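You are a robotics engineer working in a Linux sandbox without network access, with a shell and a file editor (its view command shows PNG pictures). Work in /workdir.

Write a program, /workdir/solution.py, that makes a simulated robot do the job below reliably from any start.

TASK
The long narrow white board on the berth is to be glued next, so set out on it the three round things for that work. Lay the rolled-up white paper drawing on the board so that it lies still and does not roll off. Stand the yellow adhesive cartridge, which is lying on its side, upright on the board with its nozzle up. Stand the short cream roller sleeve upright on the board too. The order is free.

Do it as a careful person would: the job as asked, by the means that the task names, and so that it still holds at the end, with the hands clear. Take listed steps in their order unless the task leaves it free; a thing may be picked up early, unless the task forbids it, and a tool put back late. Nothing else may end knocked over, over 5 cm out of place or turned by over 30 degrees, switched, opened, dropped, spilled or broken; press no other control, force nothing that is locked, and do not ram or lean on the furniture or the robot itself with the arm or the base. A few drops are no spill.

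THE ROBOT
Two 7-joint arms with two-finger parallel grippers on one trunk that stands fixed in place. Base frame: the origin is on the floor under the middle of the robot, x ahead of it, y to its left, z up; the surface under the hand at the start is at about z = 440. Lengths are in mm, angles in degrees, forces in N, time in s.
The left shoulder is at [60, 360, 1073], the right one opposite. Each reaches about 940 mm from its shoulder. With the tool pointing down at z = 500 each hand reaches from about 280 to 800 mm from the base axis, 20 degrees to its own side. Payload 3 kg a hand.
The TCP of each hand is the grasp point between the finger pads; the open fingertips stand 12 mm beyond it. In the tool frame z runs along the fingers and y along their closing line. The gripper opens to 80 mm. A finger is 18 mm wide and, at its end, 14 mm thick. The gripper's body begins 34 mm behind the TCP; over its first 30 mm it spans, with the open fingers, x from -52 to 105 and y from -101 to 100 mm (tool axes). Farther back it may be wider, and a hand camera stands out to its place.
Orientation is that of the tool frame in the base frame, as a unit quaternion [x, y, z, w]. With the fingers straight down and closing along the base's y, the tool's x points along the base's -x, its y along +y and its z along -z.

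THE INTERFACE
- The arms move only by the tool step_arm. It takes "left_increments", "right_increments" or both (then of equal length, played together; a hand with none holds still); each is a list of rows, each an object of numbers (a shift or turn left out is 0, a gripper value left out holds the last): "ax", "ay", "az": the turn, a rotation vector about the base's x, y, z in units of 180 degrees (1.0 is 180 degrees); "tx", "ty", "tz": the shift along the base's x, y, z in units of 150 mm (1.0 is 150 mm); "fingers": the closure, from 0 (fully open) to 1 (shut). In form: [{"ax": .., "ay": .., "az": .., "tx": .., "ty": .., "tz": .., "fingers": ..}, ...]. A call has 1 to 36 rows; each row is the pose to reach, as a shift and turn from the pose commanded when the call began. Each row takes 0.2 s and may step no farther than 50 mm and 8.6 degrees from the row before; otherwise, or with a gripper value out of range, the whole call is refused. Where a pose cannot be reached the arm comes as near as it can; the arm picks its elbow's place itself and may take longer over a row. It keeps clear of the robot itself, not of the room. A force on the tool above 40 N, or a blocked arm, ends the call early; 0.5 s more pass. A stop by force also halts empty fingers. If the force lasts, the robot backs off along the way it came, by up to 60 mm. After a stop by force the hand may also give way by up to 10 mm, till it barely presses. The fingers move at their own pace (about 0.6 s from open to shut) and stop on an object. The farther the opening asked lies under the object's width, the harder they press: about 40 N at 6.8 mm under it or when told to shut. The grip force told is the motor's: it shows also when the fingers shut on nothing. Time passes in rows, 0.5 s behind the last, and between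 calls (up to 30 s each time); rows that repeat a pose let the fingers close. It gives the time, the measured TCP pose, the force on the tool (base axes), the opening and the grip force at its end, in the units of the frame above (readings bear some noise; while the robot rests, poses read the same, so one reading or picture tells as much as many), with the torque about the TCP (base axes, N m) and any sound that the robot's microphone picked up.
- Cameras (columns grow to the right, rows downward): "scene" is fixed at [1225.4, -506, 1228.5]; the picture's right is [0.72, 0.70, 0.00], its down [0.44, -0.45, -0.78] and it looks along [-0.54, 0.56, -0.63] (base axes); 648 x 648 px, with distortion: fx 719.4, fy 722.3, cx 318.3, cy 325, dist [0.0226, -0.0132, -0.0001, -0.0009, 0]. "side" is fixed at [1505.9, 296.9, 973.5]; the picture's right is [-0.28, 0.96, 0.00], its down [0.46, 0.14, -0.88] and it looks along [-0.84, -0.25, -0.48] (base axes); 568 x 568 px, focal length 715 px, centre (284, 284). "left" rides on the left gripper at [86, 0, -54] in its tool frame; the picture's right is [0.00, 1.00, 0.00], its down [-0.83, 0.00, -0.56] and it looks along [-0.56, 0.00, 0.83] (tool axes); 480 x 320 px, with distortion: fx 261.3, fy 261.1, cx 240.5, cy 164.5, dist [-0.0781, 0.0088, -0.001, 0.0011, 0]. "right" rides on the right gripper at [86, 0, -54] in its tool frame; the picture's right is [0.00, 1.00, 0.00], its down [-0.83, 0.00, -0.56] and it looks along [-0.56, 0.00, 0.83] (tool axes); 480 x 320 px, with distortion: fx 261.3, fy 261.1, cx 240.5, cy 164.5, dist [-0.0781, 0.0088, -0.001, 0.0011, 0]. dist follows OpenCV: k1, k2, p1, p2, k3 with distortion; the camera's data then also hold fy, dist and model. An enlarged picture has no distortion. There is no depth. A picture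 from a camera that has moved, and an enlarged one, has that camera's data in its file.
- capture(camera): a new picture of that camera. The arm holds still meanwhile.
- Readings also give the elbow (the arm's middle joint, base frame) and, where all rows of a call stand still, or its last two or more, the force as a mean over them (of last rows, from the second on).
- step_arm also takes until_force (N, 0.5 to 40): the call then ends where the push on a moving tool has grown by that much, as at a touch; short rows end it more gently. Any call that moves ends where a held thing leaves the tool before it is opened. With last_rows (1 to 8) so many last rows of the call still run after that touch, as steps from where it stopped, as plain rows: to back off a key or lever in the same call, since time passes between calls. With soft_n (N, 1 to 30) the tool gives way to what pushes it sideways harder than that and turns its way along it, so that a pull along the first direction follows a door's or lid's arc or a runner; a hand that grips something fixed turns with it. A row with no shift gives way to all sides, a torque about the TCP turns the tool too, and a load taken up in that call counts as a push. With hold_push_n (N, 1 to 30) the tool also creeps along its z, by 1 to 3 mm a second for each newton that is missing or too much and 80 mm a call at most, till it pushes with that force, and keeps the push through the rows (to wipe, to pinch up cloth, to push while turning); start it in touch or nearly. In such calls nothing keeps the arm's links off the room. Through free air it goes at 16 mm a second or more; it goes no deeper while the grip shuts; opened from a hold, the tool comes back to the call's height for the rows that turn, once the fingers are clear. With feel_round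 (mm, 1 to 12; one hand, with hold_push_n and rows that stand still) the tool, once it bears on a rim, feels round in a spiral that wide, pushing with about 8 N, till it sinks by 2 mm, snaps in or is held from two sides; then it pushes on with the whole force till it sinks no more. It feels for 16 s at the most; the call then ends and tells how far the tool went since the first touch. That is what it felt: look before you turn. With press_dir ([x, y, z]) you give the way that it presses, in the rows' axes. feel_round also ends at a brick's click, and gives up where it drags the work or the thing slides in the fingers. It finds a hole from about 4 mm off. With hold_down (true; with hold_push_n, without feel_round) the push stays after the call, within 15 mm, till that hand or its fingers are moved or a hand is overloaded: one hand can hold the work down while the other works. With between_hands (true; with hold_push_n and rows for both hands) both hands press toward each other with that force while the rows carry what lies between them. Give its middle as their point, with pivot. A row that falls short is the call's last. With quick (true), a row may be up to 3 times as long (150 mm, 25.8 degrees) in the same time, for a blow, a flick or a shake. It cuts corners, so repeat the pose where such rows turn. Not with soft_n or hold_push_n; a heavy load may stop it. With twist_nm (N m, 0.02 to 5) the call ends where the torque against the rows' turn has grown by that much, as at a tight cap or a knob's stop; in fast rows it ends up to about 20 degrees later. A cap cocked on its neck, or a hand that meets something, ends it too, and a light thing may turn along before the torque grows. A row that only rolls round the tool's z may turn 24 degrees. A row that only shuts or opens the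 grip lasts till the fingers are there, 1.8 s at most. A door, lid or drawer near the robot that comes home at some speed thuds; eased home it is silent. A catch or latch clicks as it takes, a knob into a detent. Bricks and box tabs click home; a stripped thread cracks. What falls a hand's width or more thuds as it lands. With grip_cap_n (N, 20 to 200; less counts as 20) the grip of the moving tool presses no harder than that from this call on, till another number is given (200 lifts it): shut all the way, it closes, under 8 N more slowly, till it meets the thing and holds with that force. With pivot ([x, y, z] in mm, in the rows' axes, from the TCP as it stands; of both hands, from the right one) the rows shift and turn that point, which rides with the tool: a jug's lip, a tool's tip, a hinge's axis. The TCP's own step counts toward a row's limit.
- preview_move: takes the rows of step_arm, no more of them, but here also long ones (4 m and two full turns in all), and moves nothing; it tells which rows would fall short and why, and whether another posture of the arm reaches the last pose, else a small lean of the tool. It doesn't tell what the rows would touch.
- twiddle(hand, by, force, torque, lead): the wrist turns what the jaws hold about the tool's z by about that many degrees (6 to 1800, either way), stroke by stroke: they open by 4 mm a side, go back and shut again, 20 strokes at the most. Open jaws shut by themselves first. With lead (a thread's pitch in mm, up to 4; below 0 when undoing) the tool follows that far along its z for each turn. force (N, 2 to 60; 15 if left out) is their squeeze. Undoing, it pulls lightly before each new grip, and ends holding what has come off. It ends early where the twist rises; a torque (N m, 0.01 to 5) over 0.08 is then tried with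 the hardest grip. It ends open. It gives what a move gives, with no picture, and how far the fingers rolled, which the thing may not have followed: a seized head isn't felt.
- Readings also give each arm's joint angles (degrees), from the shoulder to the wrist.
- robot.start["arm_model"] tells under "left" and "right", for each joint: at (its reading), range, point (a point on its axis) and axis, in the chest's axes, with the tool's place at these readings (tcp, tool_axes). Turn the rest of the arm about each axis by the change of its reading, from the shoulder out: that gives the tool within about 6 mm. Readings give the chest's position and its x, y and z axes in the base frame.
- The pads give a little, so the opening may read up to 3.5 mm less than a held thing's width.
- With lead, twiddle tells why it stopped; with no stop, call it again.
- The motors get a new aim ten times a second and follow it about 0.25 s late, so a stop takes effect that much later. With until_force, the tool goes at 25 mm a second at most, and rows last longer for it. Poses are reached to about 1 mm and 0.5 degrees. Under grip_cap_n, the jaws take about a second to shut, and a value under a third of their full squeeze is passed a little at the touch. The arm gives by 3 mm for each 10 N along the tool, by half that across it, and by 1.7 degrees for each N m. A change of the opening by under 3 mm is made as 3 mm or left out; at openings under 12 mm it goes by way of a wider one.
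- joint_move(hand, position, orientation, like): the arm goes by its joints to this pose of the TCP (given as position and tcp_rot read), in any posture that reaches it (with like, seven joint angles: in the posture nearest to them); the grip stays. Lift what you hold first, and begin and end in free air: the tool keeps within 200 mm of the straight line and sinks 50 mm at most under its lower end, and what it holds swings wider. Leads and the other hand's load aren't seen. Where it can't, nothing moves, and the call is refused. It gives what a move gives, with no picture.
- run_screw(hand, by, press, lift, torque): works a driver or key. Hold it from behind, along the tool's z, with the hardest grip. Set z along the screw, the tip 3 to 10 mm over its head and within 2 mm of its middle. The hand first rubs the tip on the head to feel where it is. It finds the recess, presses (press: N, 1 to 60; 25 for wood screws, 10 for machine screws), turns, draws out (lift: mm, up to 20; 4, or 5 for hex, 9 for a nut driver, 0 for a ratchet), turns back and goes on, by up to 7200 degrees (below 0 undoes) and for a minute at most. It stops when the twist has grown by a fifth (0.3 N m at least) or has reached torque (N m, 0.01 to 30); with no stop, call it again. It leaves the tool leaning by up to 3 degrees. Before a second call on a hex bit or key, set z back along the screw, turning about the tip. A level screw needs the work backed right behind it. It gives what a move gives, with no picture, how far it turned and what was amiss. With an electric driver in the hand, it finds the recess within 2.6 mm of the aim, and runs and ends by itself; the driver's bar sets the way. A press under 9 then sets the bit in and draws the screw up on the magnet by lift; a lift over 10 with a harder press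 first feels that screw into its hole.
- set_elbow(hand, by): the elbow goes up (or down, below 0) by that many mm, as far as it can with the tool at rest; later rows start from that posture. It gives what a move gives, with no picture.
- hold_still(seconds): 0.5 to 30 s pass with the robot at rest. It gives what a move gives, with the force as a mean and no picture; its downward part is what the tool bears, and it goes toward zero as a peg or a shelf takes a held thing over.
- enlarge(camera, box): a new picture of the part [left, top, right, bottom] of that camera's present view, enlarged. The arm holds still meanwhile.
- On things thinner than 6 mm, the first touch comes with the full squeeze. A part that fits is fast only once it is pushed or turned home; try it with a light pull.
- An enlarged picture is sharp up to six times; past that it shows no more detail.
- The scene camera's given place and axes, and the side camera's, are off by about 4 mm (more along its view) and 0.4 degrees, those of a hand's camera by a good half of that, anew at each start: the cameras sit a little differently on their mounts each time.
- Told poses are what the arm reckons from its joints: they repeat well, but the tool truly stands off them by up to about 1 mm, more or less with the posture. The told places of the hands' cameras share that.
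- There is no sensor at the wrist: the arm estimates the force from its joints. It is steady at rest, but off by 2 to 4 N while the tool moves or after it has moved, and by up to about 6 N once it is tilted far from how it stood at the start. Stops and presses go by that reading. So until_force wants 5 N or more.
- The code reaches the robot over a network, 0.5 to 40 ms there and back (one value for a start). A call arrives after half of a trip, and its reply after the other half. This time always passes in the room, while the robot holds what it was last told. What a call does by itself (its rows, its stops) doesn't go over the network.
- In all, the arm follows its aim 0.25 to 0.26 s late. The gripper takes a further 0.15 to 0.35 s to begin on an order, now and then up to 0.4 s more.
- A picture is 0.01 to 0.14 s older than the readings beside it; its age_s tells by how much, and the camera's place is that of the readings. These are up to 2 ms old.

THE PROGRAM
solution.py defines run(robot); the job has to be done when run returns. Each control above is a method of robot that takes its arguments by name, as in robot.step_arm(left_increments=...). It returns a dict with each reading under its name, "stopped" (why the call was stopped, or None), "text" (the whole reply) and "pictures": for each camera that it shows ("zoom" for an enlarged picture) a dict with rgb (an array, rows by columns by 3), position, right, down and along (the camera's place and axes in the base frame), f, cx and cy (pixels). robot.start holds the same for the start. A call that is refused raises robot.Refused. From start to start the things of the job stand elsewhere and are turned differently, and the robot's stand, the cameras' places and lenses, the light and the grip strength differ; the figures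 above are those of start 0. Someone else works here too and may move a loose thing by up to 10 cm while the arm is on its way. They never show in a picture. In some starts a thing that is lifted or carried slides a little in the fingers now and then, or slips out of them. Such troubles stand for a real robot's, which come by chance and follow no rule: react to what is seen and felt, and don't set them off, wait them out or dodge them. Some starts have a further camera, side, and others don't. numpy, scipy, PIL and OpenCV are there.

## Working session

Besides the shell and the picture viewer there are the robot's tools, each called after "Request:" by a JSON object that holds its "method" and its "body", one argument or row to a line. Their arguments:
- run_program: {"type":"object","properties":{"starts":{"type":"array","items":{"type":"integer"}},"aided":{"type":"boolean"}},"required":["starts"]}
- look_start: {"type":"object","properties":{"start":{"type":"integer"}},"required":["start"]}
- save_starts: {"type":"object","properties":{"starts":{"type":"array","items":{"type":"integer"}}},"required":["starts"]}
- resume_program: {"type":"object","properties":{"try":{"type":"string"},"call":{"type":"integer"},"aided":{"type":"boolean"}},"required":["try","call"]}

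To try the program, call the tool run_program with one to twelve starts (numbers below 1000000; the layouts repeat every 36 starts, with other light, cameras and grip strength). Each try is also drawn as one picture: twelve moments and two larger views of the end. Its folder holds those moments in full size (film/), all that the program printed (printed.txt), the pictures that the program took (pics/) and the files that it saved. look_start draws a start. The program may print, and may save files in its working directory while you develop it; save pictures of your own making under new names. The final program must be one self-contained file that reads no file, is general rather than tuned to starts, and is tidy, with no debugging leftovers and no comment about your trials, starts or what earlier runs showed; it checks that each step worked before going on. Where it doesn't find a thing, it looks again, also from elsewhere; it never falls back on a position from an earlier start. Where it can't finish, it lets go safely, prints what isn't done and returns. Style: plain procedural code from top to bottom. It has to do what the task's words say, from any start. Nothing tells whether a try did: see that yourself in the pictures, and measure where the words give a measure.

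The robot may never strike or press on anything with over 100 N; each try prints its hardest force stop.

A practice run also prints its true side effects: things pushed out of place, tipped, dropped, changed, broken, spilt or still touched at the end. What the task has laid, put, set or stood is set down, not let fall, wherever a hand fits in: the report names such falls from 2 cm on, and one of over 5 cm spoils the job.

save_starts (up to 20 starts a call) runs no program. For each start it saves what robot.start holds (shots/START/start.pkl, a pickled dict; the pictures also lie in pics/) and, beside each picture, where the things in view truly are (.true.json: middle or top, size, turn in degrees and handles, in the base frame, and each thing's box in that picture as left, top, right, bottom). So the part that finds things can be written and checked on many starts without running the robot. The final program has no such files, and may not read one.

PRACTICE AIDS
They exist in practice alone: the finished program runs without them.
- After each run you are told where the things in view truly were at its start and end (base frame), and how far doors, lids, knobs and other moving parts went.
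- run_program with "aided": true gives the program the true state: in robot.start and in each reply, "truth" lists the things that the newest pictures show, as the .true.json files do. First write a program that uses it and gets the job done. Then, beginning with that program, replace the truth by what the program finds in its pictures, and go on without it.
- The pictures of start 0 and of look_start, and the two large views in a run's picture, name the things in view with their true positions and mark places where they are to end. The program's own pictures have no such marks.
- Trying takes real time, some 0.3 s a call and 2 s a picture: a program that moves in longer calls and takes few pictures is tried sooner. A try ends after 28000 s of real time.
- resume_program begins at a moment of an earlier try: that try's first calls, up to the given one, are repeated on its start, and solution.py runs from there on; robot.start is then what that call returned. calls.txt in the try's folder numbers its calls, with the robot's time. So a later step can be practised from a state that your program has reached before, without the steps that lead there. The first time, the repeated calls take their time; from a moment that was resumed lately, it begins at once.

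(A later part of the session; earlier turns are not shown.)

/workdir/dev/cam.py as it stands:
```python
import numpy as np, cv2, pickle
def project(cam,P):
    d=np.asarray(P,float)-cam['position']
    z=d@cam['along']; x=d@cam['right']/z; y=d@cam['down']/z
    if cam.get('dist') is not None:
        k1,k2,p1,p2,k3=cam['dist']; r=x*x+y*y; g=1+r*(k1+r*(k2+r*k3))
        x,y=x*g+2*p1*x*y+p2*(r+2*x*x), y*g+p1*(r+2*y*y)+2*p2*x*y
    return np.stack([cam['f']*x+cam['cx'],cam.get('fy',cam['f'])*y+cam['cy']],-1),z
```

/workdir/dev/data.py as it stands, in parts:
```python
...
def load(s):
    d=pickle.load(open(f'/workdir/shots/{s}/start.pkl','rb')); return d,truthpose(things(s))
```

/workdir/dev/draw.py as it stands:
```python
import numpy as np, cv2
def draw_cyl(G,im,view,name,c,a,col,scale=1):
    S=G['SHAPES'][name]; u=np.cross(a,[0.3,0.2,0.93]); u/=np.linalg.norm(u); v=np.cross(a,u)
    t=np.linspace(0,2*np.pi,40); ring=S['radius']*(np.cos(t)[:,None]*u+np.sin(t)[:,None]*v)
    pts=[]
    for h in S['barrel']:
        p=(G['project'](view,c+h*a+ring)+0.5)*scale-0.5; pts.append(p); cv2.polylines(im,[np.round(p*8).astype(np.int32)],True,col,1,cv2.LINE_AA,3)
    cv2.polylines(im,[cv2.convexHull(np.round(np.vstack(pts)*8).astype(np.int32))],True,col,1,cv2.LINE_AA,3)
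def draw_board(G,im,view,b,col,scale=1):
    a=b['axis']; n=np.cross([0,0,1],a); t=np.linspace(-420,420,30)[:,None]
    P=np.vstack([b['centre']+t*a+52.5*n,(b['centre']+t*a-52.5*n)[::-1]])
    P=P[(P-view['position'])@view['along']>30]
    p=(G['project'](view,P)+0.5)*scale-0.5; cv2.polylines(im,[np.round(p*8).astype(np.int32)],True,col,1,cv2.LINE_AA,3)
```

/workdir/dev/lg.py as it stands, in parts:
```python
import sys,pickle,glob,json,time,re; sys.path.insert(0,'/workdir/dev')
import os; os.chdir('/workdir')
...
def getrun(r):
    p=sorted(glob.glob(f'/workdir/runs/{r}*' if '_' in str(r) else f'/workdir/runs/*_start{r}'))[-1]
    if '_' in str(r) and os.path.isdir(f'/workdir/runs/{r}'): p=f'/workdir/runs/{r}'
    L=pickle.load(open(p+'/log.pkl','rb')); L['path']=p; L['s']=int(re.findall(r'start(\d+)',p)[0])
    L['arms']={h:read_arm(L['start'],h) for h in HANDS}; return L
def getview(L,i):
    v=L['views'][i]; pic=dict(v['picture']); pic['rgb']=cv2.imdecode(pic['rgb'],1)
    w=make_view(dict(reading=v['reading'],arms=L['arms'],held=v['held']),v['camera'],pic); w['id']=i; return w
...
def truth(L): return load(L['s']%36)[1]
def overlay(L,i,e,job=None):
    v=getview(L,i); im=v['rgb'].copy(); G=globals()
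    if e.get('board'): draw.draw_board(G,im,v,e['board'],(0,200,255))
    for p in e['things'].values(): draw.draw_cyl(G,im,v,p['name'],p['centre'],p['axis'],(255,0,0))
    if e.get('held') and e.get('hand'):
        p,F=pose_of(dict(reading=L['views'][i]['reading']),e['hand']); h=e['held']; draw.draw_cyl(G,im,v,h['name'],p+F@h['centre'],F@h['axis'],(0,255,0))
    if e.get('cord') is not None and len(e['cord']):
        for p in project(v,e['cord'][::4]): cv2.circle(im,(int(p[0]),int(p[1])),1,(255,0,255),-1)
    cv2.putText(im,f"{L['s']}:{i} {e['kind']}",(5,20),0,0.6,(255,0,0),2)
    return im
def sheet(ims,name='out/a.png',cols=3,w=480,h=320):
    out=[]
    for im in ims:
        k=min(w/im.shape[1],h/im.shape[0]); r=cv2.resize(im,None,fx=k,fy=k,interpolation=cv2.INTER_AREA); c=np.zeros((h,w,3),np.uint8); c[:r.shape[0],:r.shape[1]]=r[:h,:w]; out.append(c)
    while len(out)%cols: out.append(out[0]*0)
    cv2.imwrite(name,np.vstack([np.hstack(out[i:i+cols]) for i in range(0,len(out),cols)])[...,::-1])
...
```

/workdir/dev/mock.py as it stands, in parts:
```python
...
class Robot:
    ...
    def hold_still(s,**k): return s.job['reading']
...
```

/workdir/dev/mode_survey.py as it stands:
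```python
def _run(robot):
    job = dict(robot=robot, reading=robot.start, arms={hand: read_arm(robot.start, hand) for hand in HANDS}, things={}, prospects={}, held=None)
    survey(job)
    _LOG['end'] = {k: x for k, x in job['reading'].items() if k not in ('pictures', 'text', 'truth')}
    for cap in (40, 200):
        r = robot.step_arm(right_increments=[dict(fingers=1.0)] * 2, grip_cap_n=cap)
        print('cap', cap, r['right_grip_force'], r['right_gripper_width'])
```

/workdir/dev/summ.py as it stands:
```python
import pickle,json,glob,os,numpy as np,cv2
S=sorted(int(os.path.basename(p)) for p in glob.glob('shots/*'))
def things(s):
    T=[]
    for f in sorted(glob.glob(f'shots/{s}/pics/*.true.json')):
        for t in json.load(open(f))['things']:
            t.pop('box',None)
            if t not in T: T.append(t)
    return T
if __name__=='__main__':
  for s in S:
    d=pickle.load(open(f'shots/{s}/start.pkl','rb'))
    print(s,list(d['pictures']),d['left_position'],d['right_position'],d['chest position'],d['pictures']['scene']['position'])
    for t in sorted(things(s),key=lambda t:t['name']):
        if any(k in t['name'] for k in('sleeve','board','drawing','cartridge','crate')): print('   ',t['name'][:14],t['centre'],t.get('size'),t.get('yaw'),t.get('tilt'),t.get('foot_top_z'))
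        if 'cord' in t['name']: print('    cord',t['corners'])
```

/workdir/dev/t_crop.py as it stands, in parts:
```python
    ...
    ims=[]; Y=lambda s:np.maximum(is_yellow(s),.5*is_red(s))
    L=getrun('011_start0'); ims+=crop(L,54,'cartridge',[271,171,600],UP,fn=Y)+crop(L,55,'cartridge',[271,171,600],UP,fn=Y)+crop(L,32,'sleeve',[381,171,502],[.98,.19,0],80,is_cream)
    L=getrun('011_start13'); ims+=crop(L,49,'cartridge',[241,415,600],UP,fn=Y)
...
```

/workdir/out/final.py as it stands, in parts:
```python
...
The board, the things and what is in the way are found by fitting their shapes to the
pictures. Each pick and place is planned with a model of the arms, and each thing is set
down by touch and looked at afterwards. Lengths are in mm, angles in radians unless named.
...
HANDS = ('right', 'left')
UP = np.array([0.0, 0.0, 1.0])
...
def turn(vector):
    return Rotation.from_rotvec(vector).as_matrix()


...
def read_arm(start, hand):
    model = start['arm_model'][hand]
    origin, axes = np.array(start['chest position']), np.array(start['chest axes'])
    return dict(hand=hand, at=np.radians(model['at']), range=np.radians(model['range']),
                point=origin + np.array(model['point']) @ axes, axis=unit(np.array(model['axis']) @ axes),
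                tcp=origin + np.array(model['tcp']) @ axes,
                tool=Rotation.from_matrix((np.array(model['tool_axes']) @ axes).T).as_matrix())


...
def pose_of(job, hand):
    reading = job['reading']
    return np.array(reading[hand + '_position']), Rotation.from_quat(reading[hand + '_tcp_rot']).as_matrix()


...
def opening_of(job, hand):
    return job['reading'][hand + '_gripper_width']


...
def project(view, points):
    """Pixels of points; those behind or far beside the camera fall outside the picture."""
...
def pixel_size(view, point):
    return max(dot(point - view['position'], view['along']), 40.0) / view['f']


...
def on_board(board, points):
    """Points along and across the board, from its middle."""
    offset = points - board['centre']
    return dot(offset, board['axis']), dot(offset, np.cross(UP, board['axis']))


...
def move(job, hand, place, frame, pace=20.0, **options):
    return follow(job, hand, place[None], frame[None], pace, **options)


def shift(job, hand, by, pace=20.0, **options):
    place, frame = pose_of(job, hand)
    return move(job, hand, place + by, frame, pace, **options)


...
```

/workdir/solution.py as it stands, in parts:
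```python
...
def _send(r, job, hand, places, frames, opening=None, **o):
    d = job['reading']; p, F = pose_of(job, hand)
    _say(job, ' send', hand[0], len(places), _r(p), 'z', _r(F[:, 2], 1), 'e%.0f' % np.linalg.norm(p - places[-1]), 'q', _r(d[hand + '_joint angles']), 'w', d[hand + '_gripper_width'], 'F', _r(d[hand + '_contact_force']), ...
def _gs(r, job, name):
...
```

View /workdir/out/a.png

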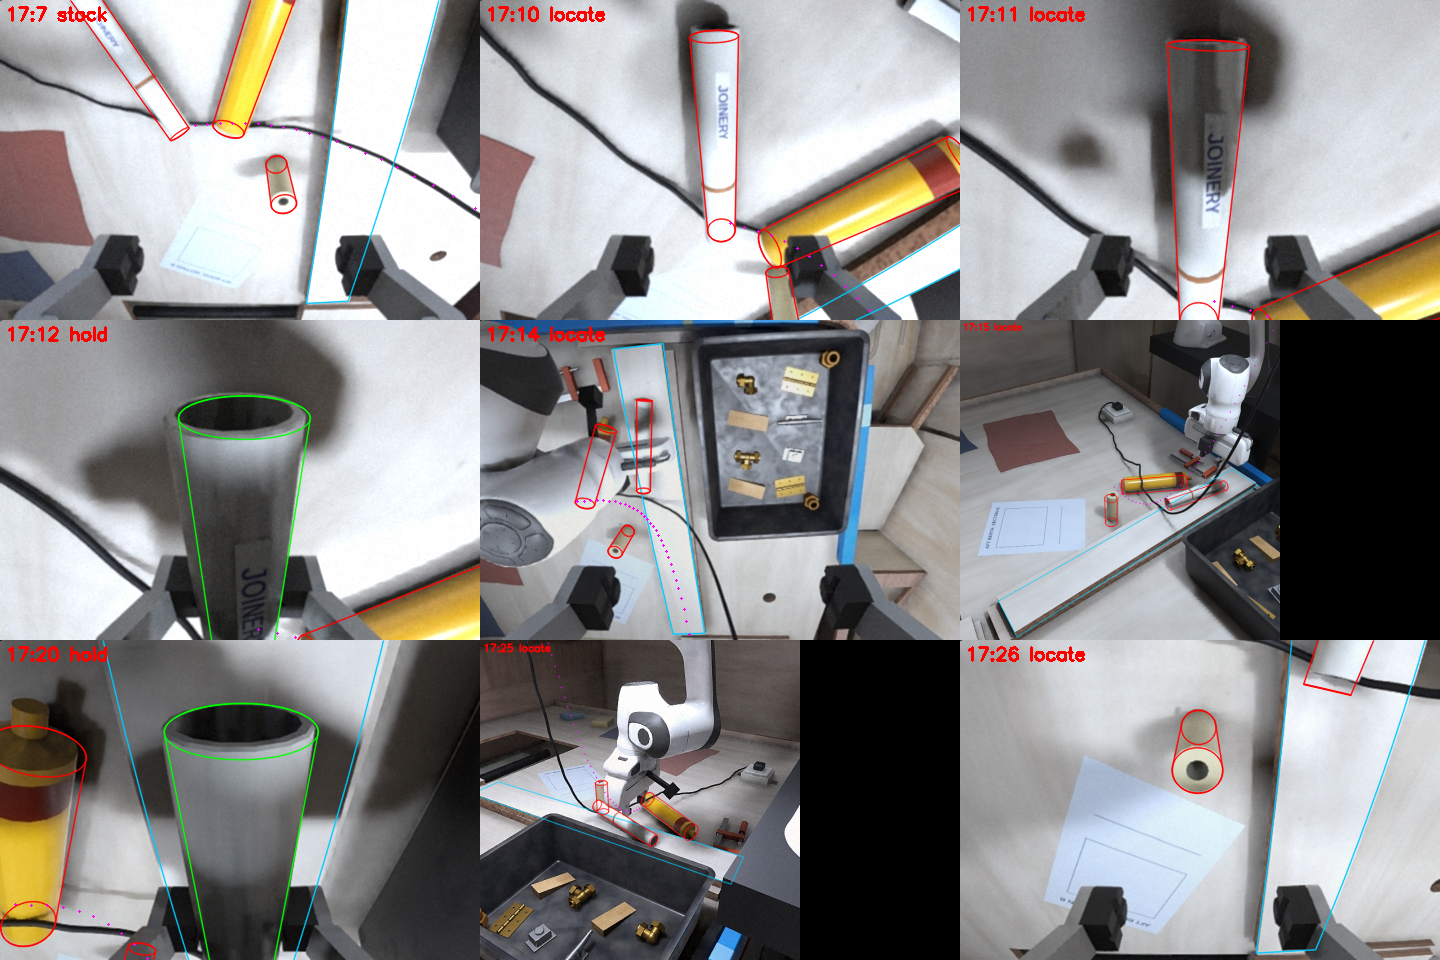

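```bash
cd /workdir && cat dev/data.py; python3 - <<'EOF'
import sys; sys.path.insert(0,'/workdir/dev')
from lg import *
for s in sorted(SHOTS):
    d,T=load(s); b=dict(centre=T['board'][0],axis=T['board'][1]); c,a=T['roll']; e=c+np.outer([-1,1],a)*105; al,ac=on_board(b,e); o=np.argsort(al)
    sl=on_board(b,T['sleeve'][0])
    print(s,'z%.0f'%c[2],'ends',*['(%.0f,%.0f)'%(al[i],ac[i]) for i in o],'sleeve (%.0f,%.0f)'%sl,end=' | ' if s%2==0 else '\n')
ims=[]
for r,ids in (('011_start17',(7,10,11,8)),('011_start0',(7,10,11,8))):
    L=getrun(r); T=truth(L); c,a=T['roll']; b=T['board'][1]; e=c+a*np.sign(a@b)*85
    for i in ids:
        v=getview(L,i); p=project(v,e[None])[0]; k=int(70/pixel_size(v,e)); im=cv2.resize(cv2.getRectSubPix(np.ascontiguousarray(v['rgb']),(2*k,2*k),(float(p[0]),float(p[1]))),(380,380),interpolation=cv2.INTER_CUBIC); cv2.putText(im,f"{L['s']}:{i}",(3,15),0,0.6,(255,0,0),2); ims.append(im)
sheet(ims,cols=4,w=380,h=380)
EOF
```

```text
import sys; sys.path.insert(0,'/workdir/dev')
from summ import *
from cam import project
def truthpose(T):
    o={}
    for t in T:
        n=t['name']; 
        if 'yaw' not in t: continue
        c=np.array(t['centre']); a=np.radians(t['yaw'])
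        if 'sleeve' in n: o['sleeve']=(c,np.array([0,0,1.]))
        if 'rolled' in n: o['roll']=(c,np.array([np.cos(a),np.sin(a),0]))
        if 'cartridge' in n: o['cartridge']=(c,np.array([np.sin(a),-np.cos(a),0]))
        if 'board' in n and c[2]>465: o['board']=(c+[0,0,11],np.array([-np.sin(a),np.cos(a),0]))
    return o
def load(s):
    d=pickle.load(open(f'/workdir/shots/{s}/start.pkl','rb')); return d,truthpose(things(s))
0 z466 ends (-244,-308) (-81,-441) sleeve (-8,-337) | 1 z456 ends (-440,-319) (-251,-411) sleeve (-6,-320)
2 z456 ends (-362,-493) (-154,-460) sleeve (5,-341) | 3 z456 ends (-412,-329) (-364,-533) sleeve (-9,-337)
4 z465 ends (-359,-470) (-166,-552) sleeve (7,-316) | 5 z456 ends (-261,-408) (-258,-618) sleeve (14,-317)
6 z456 ends (-212,-439) (-140,-242) sleeve (2,-282) | 7 z456 ends (-249,-266) (-181,-464) sleeve (-8,-385)
8 z468 ends (-320,-473) (-125,-552) sleeve (-9,-318) | 9 z456 ends (-479,-547) (-465,-337) sleeve (9,-376)
10 z456 ends (-472,-426) (-263,-448) sleeve (-6,-262) | 11 z456 ends (-324,-296) (-266,-498) sleeve (1,-238)
12 z456 ends (-303,-355) (-252,-559) sleeve (15,-169) | 13 z456 ends (-401,-524) (-361,-318) sleeve (22,-148)
14 z456 ends (-250,-418) (-118,-254) sleeve (-7,-251) | 15 z466 ends (-256,-306) (-50,-342) sleeve (25,-273)
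16 z456 ends (-416,-376) (-213,-430) sleeve (6,-293) | 17 z464 ends (-256,-366) (-69,-271) sleeve (18,-129)
18 z466 ends (-234,-369) (-205,-577) sleeve (18,-185) | 19 z456 ends (-413,-364) (-224,-456) sleeve (18,-121)
21 z456 ends (-462,-438) (-273,-346) sleeve (24,-423)
22 z456 ends (-300,-320) (-198,-503) sleeve (18,-294) | 23 z468 ends (-324,-451) (-114,-447) sleeve (18,-403)
25 z456 ends (-399,-467) (-251,-318) sleeve (7,-327)
26 z456 ends (-290,-317) (-282,-527) sleeve (16,-403) | 27 z456 ends (-380,-369) (-182,-441) sleeve (1,-329)
28 z456 ends (-303,-402) (-97,-362) sleeve (17,-251) | 30 z456 ends (-370,-522) (-237,-358) sleeve (17,-211) | 31 z456 ends (-386,-529) (-284,-345) sleeve (28,-126)
32 z456 ends (-420,-295) (-240,-403) sleeve (27,-422) | 33 z456 ends (-363,-292) (-326,-498) sleeve (13,-160)
34 z456 ends (-463,-478) (-273,-389) sleeve (-10,-319) | 35 z456 ends (-400,-474) (-218,-369) sleeve (11,-313)
36 z466 ends (-269,-300) (-94,-418) sleeve (-8,-337) | 43 z456 ends (-250,-264) (-178,-462) sleeve (-8,-385)
49 z456 ends (-401,-524) (-361,-318) sleeve (22,-148)
56 z467 ends (-261,-340) (-77,-442) sleeve (19,-212) | 60 z456 ends (-289,-369) (-246,-574) sleeve (28,-141) | 
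```

View /workdir/out/a.png

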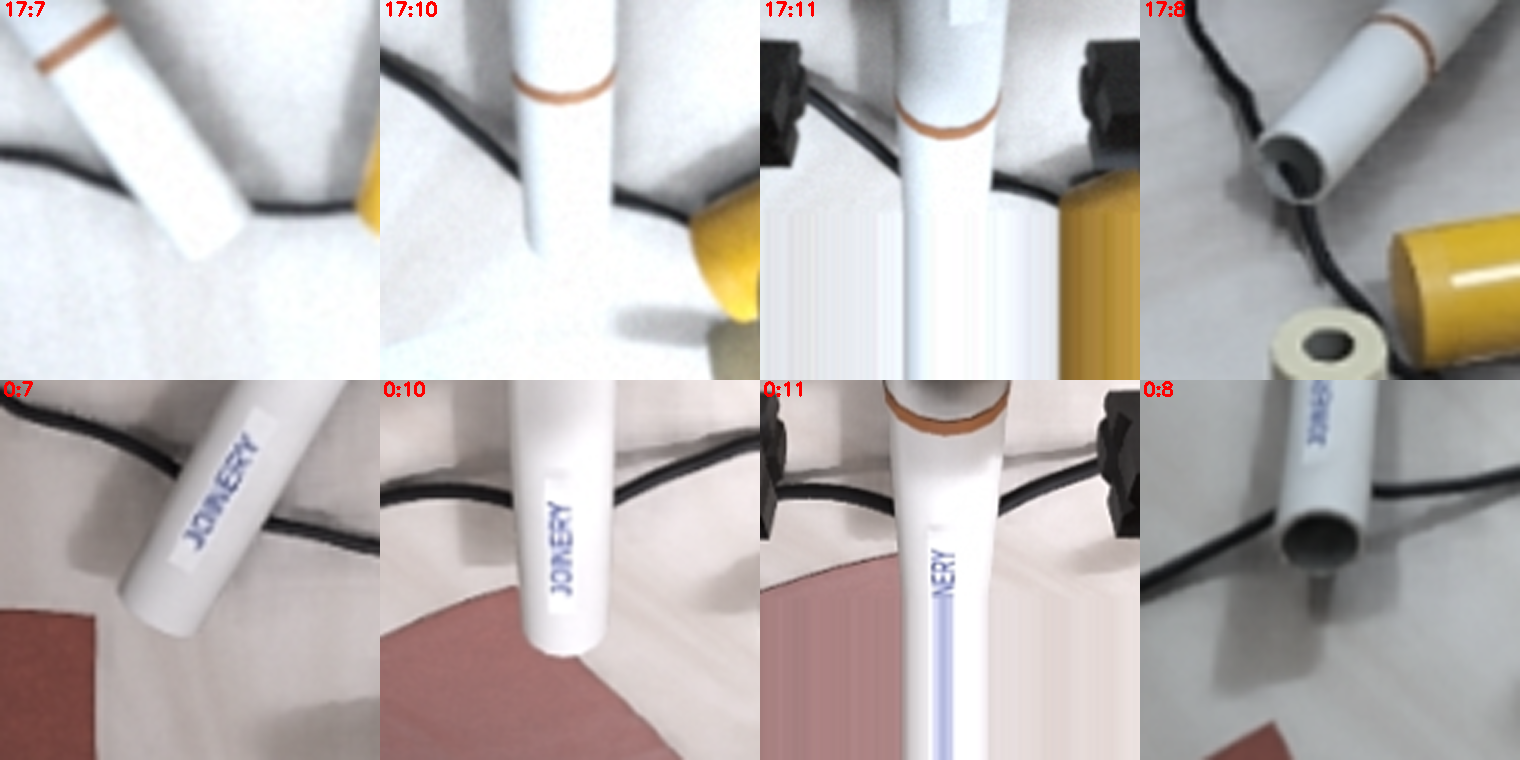

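```bash
cd /workdir && sed -n 14,26p runs/011_start17/calls.txt | cut -c1-120; sed -n 16,24p runs/011_start0/calls.txt | cut -c1-120; cat > dev/exp_head.py <<'EOF'


# ======================= experiment helpers
_SH=[]
def snap(job,hand,point,tag,size=200,cams=('scene','side')):
    rb=job['robot']; d=job['reading']; row=[]
    print(tag,np.round(pose_of(job,hand)[0]),'w',d[hand+'_gripper_width'],'g',d[hand+'_grip_force'],'F',d[hand+'_contact_force'],(d['stopped'] or '')[:80])
    for cam in cams:
        try:
            if cam in HANDS: im=rb.capture(camera=cam)['pictures'][cam]['rgb']
            else:
                if cam not in job: 
                    p=rb.capture(camera=cam)['pictures'][cam]; job[cam]=dict({k:np.array(p[k],float) for k in('position','right','down','along')},f=p['f'],fy=p['f'],cx=p['cx'],cy=p['cy'],dist=np.zeros(5),n=p['rgb'].shape[0])
                v=job[cam]; u=project(v,np.array([point]))[0]; r=size/pixel_size(v,point); u=np.clip(u,r,v['n']-r-1)
                im=rb.enlarge(camera=cam,box=[int(u[0]-r),int(u[1]-r),int(u[0]+r),int(u[1]+r)])['pictures']['zoom']['rgb']
        except rb.Refused as e: print(cam,e); continue
        im=cv2.resize(np.ascontiguousarray(im),(300,300),interpolation=cv2.INTER_AREA); im=(255*(im/255.)**0.7).astype(np.uint8); cv2.putText(im,tag,(3,15),0,0.5,(255,0,0),1); row.append(im)
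    _SH.append(np.vstack(row)); n=5; S=_SH+[_SH[0]*0]*(-len(_SH)%n if len(_SH)>n else 0)
    cv2.imwrite('sheet.png',np.vstack([np.hstack(S[i:i+n]) for i in range(0,len(S),n)])[...,::-1])
EOF
cat > dev/exp1.py <<'EOF'
def run(robot):
    job=dict(robot=robot,reading=robot.start,held=None); h='right'; p,F=pose_of(job,h); e=p-130*F[:,0]
    for k in range(5):
        shift(job,h,45*UP,6.0); job['reading']=robot.hold_still(seconds=0.6); snap(job,h,e+(45*k+20)*UP,f'up{45*k+45}')
    for k in range(5):
        q,G=pose_of(job,h); move(job,h,q,turn(-np.radians(9)*G[:,1]*np.sign(1))@G,20.0); job['reading']=robot.hold_still(seconds=0.6); snap(job,h,e+150*UP,f'tilt{9*k+9}')
    print(' '*3000)
EOF
cat out/final.py dev/exp_head.py dev/exp1.py > solution.py
```

```text
14 26.3 s capture
15 58.4 s step_arm
16 58.4 s capture
17 60.5 s step_arm
18 60.5 s capture
19 63.5 s step_arm
20 66.3 s step_arm
21 68.0 s step_arm
22 68.0 s capture
23 74.6 s step_arm
24 76.1 s step_arm
25 77.8 s step_arm
26 79.8 s hold_still
16 55.7 s capture
17 58.2 s step_arm
18 58.2 s capture
19 61.4 s step_arm
20 63.7 s step_arm
21 65.5 s step_arm
22 65.5 s capture
23 71.3 s step_arm
24 71.3 s capture
```

```bash
cd /workdir && ls -la . src dev && wc -l src/*.py && cat build.sh && cat dev/exp_head.py dev/exp1.py
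```

```text
.:
total 116
drwxr-xr-x 10 agent agent  4096 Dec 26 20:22 .
drwxr-xr-x 22 root  root   4096 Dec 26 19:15 ..
drwxr-xr-x  2 agent agent  4096 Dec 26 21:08 __pycache__
-rwxr-xr-x  1 agent agent   272 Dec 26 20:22 build.sh
drwxr-xr-x  2 agent agent  4096 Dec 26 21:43 dev
drwxr-xr-x  2 agent agent  4096 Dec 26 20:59 out
drwxr-xr-x  2 agent agent  4096 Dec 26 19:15 pics
drwxr-xr-x 27 agent agent  4096 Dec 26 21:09 runs
drwxr-xr-x 40 agent agent  4096 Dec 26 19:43 shots
-rw-r--r--  1 agent agent 66179 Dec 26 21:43 solution.py
drwxr-xr-x  2 agent agent  4096 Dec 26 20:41 src
drwxr-xr-x  3 agent agent  4096 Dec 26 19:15 start0

dev:
total 132
drwxr-xr-x  2 agent agent 4096 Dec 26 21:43 .
drwxr-xr-x 10 agent agent 4096 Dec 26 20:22 ..
-rw-r--r--  1 agent agent 1634 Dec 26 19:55 base_exp.py
-rw-r--r--  1 agent agent  409 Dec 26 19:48 cam.py
-rw-r--r--  1 agent agent  680 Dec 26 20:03 data.py
-rw-r--r--  1 agent agent  905 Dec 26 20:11 draw.py
-rw-r--r--  1 agent agent  279 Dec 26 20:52 edit.py
-rw-r--r--  1 agent agent  476 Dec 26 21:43 exp1.py
-rw-r--r--  1 agent agent 1383 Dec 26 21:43 exp_head.py
-rw-r--r--  1 agent agent 3549 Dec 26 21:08 hook.py
-rw-r--r--  1 agent agent 1828 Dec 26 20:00 kin_test.py
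-rw-r--r--  1 agent agent 2445 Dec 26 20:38 lg.py
-rw-r--r--  1 agent agent 5162 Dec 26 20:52 mock.py
-rwxr-xr-x  1 agent agent  266 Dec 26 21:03 mockall.sh
-rw-r--r--  1 agent agent  467 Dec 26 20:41 mode_survey.py
-rwxr-xr-x  1 agent agent  448 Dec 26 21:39 pl.sh
-rw-r--r--  1 agent agent  851 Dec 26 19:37 summ.py
-rw-r--r--  1 agent agent  441 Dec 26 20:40 t_board.py
-rw-r--r--  1 agent agent 1598 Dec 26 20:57 t_break.py
-rw-r--r--  1 agent agent 1061 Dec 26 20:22 t_c17.py
-rw-r--r--  1 agent agent  652 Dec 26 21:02 t_c2.py
-rw-r--r--  1 agent agent  880 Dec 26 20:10 t_caps.py
-rw-r--r--  1 agent agent 1054 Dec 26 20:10 t_caps2.py
-rw-r--r--  1 agent agent  972 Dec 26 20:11 t_caps3.py
-rw-r--r--  1 agent agent  881 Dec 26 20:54 t_cart.py
-rw-r--r--  1 agent agent 1032 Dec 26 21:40 t_clue.py
-rw-r--r--  1 agent agent  958 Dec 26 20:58 t_cord.py
-rw-r--r--  1 agent agent 1241 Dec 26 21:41 t_crop.py
-rw-r--r--  1 agent agent  640 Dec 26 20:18 t_line.py
-rw-r--r--  1 agent agent 1775 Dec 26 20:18 t_room.py
-rw-r--r--  1 agent agent  973 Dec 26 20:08 t_see.py
-rw-r--r--  1 agent agent  907 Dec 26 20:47 t_survey.py

src:
total 76
drwxr-xr-x  2 agent agent  4096 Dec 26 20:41 .
drwxr-xr-x 10 agent agent  4096 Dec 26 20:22 ..
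-rw-r--r--  1 agent agent  6882 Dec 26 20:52 a_base.py
-rw-r--r--  1 agent agent 18640 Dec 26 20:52 b_see.py
-rw-r--r--  1 agent agent  7116 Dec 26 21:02 c_room.py
-rw-r--r--  1 agent agent 15746 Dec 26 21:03 d_plan.py
-rw-r--r--  1 agent agent 15936 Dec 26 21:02 e_act.py
  159 src/a_base.py
  344 src/b_see.py
  136 src/c_room.py
  280 src/d_plan.py
  350 src/e_act.py
 1269 total
#!/bin/sh
cd /workdir
cat src/a_base.py src/b_see.py src/c_room.py src/d_plan.py src/e_act.py > out/final.py
if [ "$1" = final ]; then cp out/final.py solution.py; else cat out/final.py dev/hook.py > solution.py; fi
python3 -m py_compile solution.py && wc -l out/final.py


# ======================= experiment helpers
_SH=[]
def snap(job,hand,point,tag,size=200,cams=('scene','side')):
    rb=job['robot']; d=job['reading']; row=[]
    print(tag,np.round(pose_of(job,hand)[0]),'w',d[hand+'_gripper_width'],'g',d[hand+'_grip_force'],'F',d[hand+'_contact_force'],(d['stopped'] or '')[:80])
    for cam in cams:
        try:
            if cam in HANDS: im=rb.capture(camera=cam)['pictures'][cam]['rgb']
            else:
                if cam not in job: 
                    p=rb.capture(camera=cam)['pictures'][cam]; job[cam]=dict({k:np.array(p[k],float) for k in('position','right','down','along')},f=p['f'],fy=p['f'],cx=p['cx'],cy=p['cy'],dist=np.zeros(5),n=p['rgb'].shape[0])
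                v=job[cam]; u=project(v,np.array([point]))[0]; r=size/pixel_size(v,point); u=np.clip(u,r,v['n']-r-1)
                im=rb.enlarge(camera=cam,box=[int(u[0]-r),int(u[1]-r),int(u[0]+r),int(u[1]+r)])['pictures']['zoom']['rgb']
        except rb.Refused as e: print(cam,e); continue
        im=cv2.resize(np.ascontiguousarray(im),(300,300),interpolation=cv2.INTER_AREA); im=(255*(im/255.)**0.7).astype(np.uint8); cv2.putText(im,tag,(3,15),0,0.5,(255,0,0),1); row.append(im)
    _SH.append(np.vstack(row)); n=5; S=_SH+[_SH[0]*0]*(-len(_SH)%n if len(_SH)>n else 0)
    cv2.imwrite('sheet.png',np.vstack([np.hstack(S[i:i+n]) for i in range(0,len(S),n)])[...,::-1])
def run(robot):
    job=dict(robot=robot,reading=robot.start,held=None); h='right'; p,F=pose_of(job,h); e=p-130*F[:,0]
    for k in range(5):
        shift(job,h,45*UP,6.0); job['reading']=robot.hold_still(seconds=0.6); snap(job,h,e+(45*k+20)*UP,f'up{45*k+45}')
    for k in range(5):
        q,G=pose_of(job,h); move(job,h,q,turn(-np.radians(9)*G[:,1]*np.sign(1))@G,20.0); job['reading']=robot.hold_still(seconds=0.6); snap(job,h,e+150*UP,f'tilt{9*k+9}')
    print(' '*3000)
```

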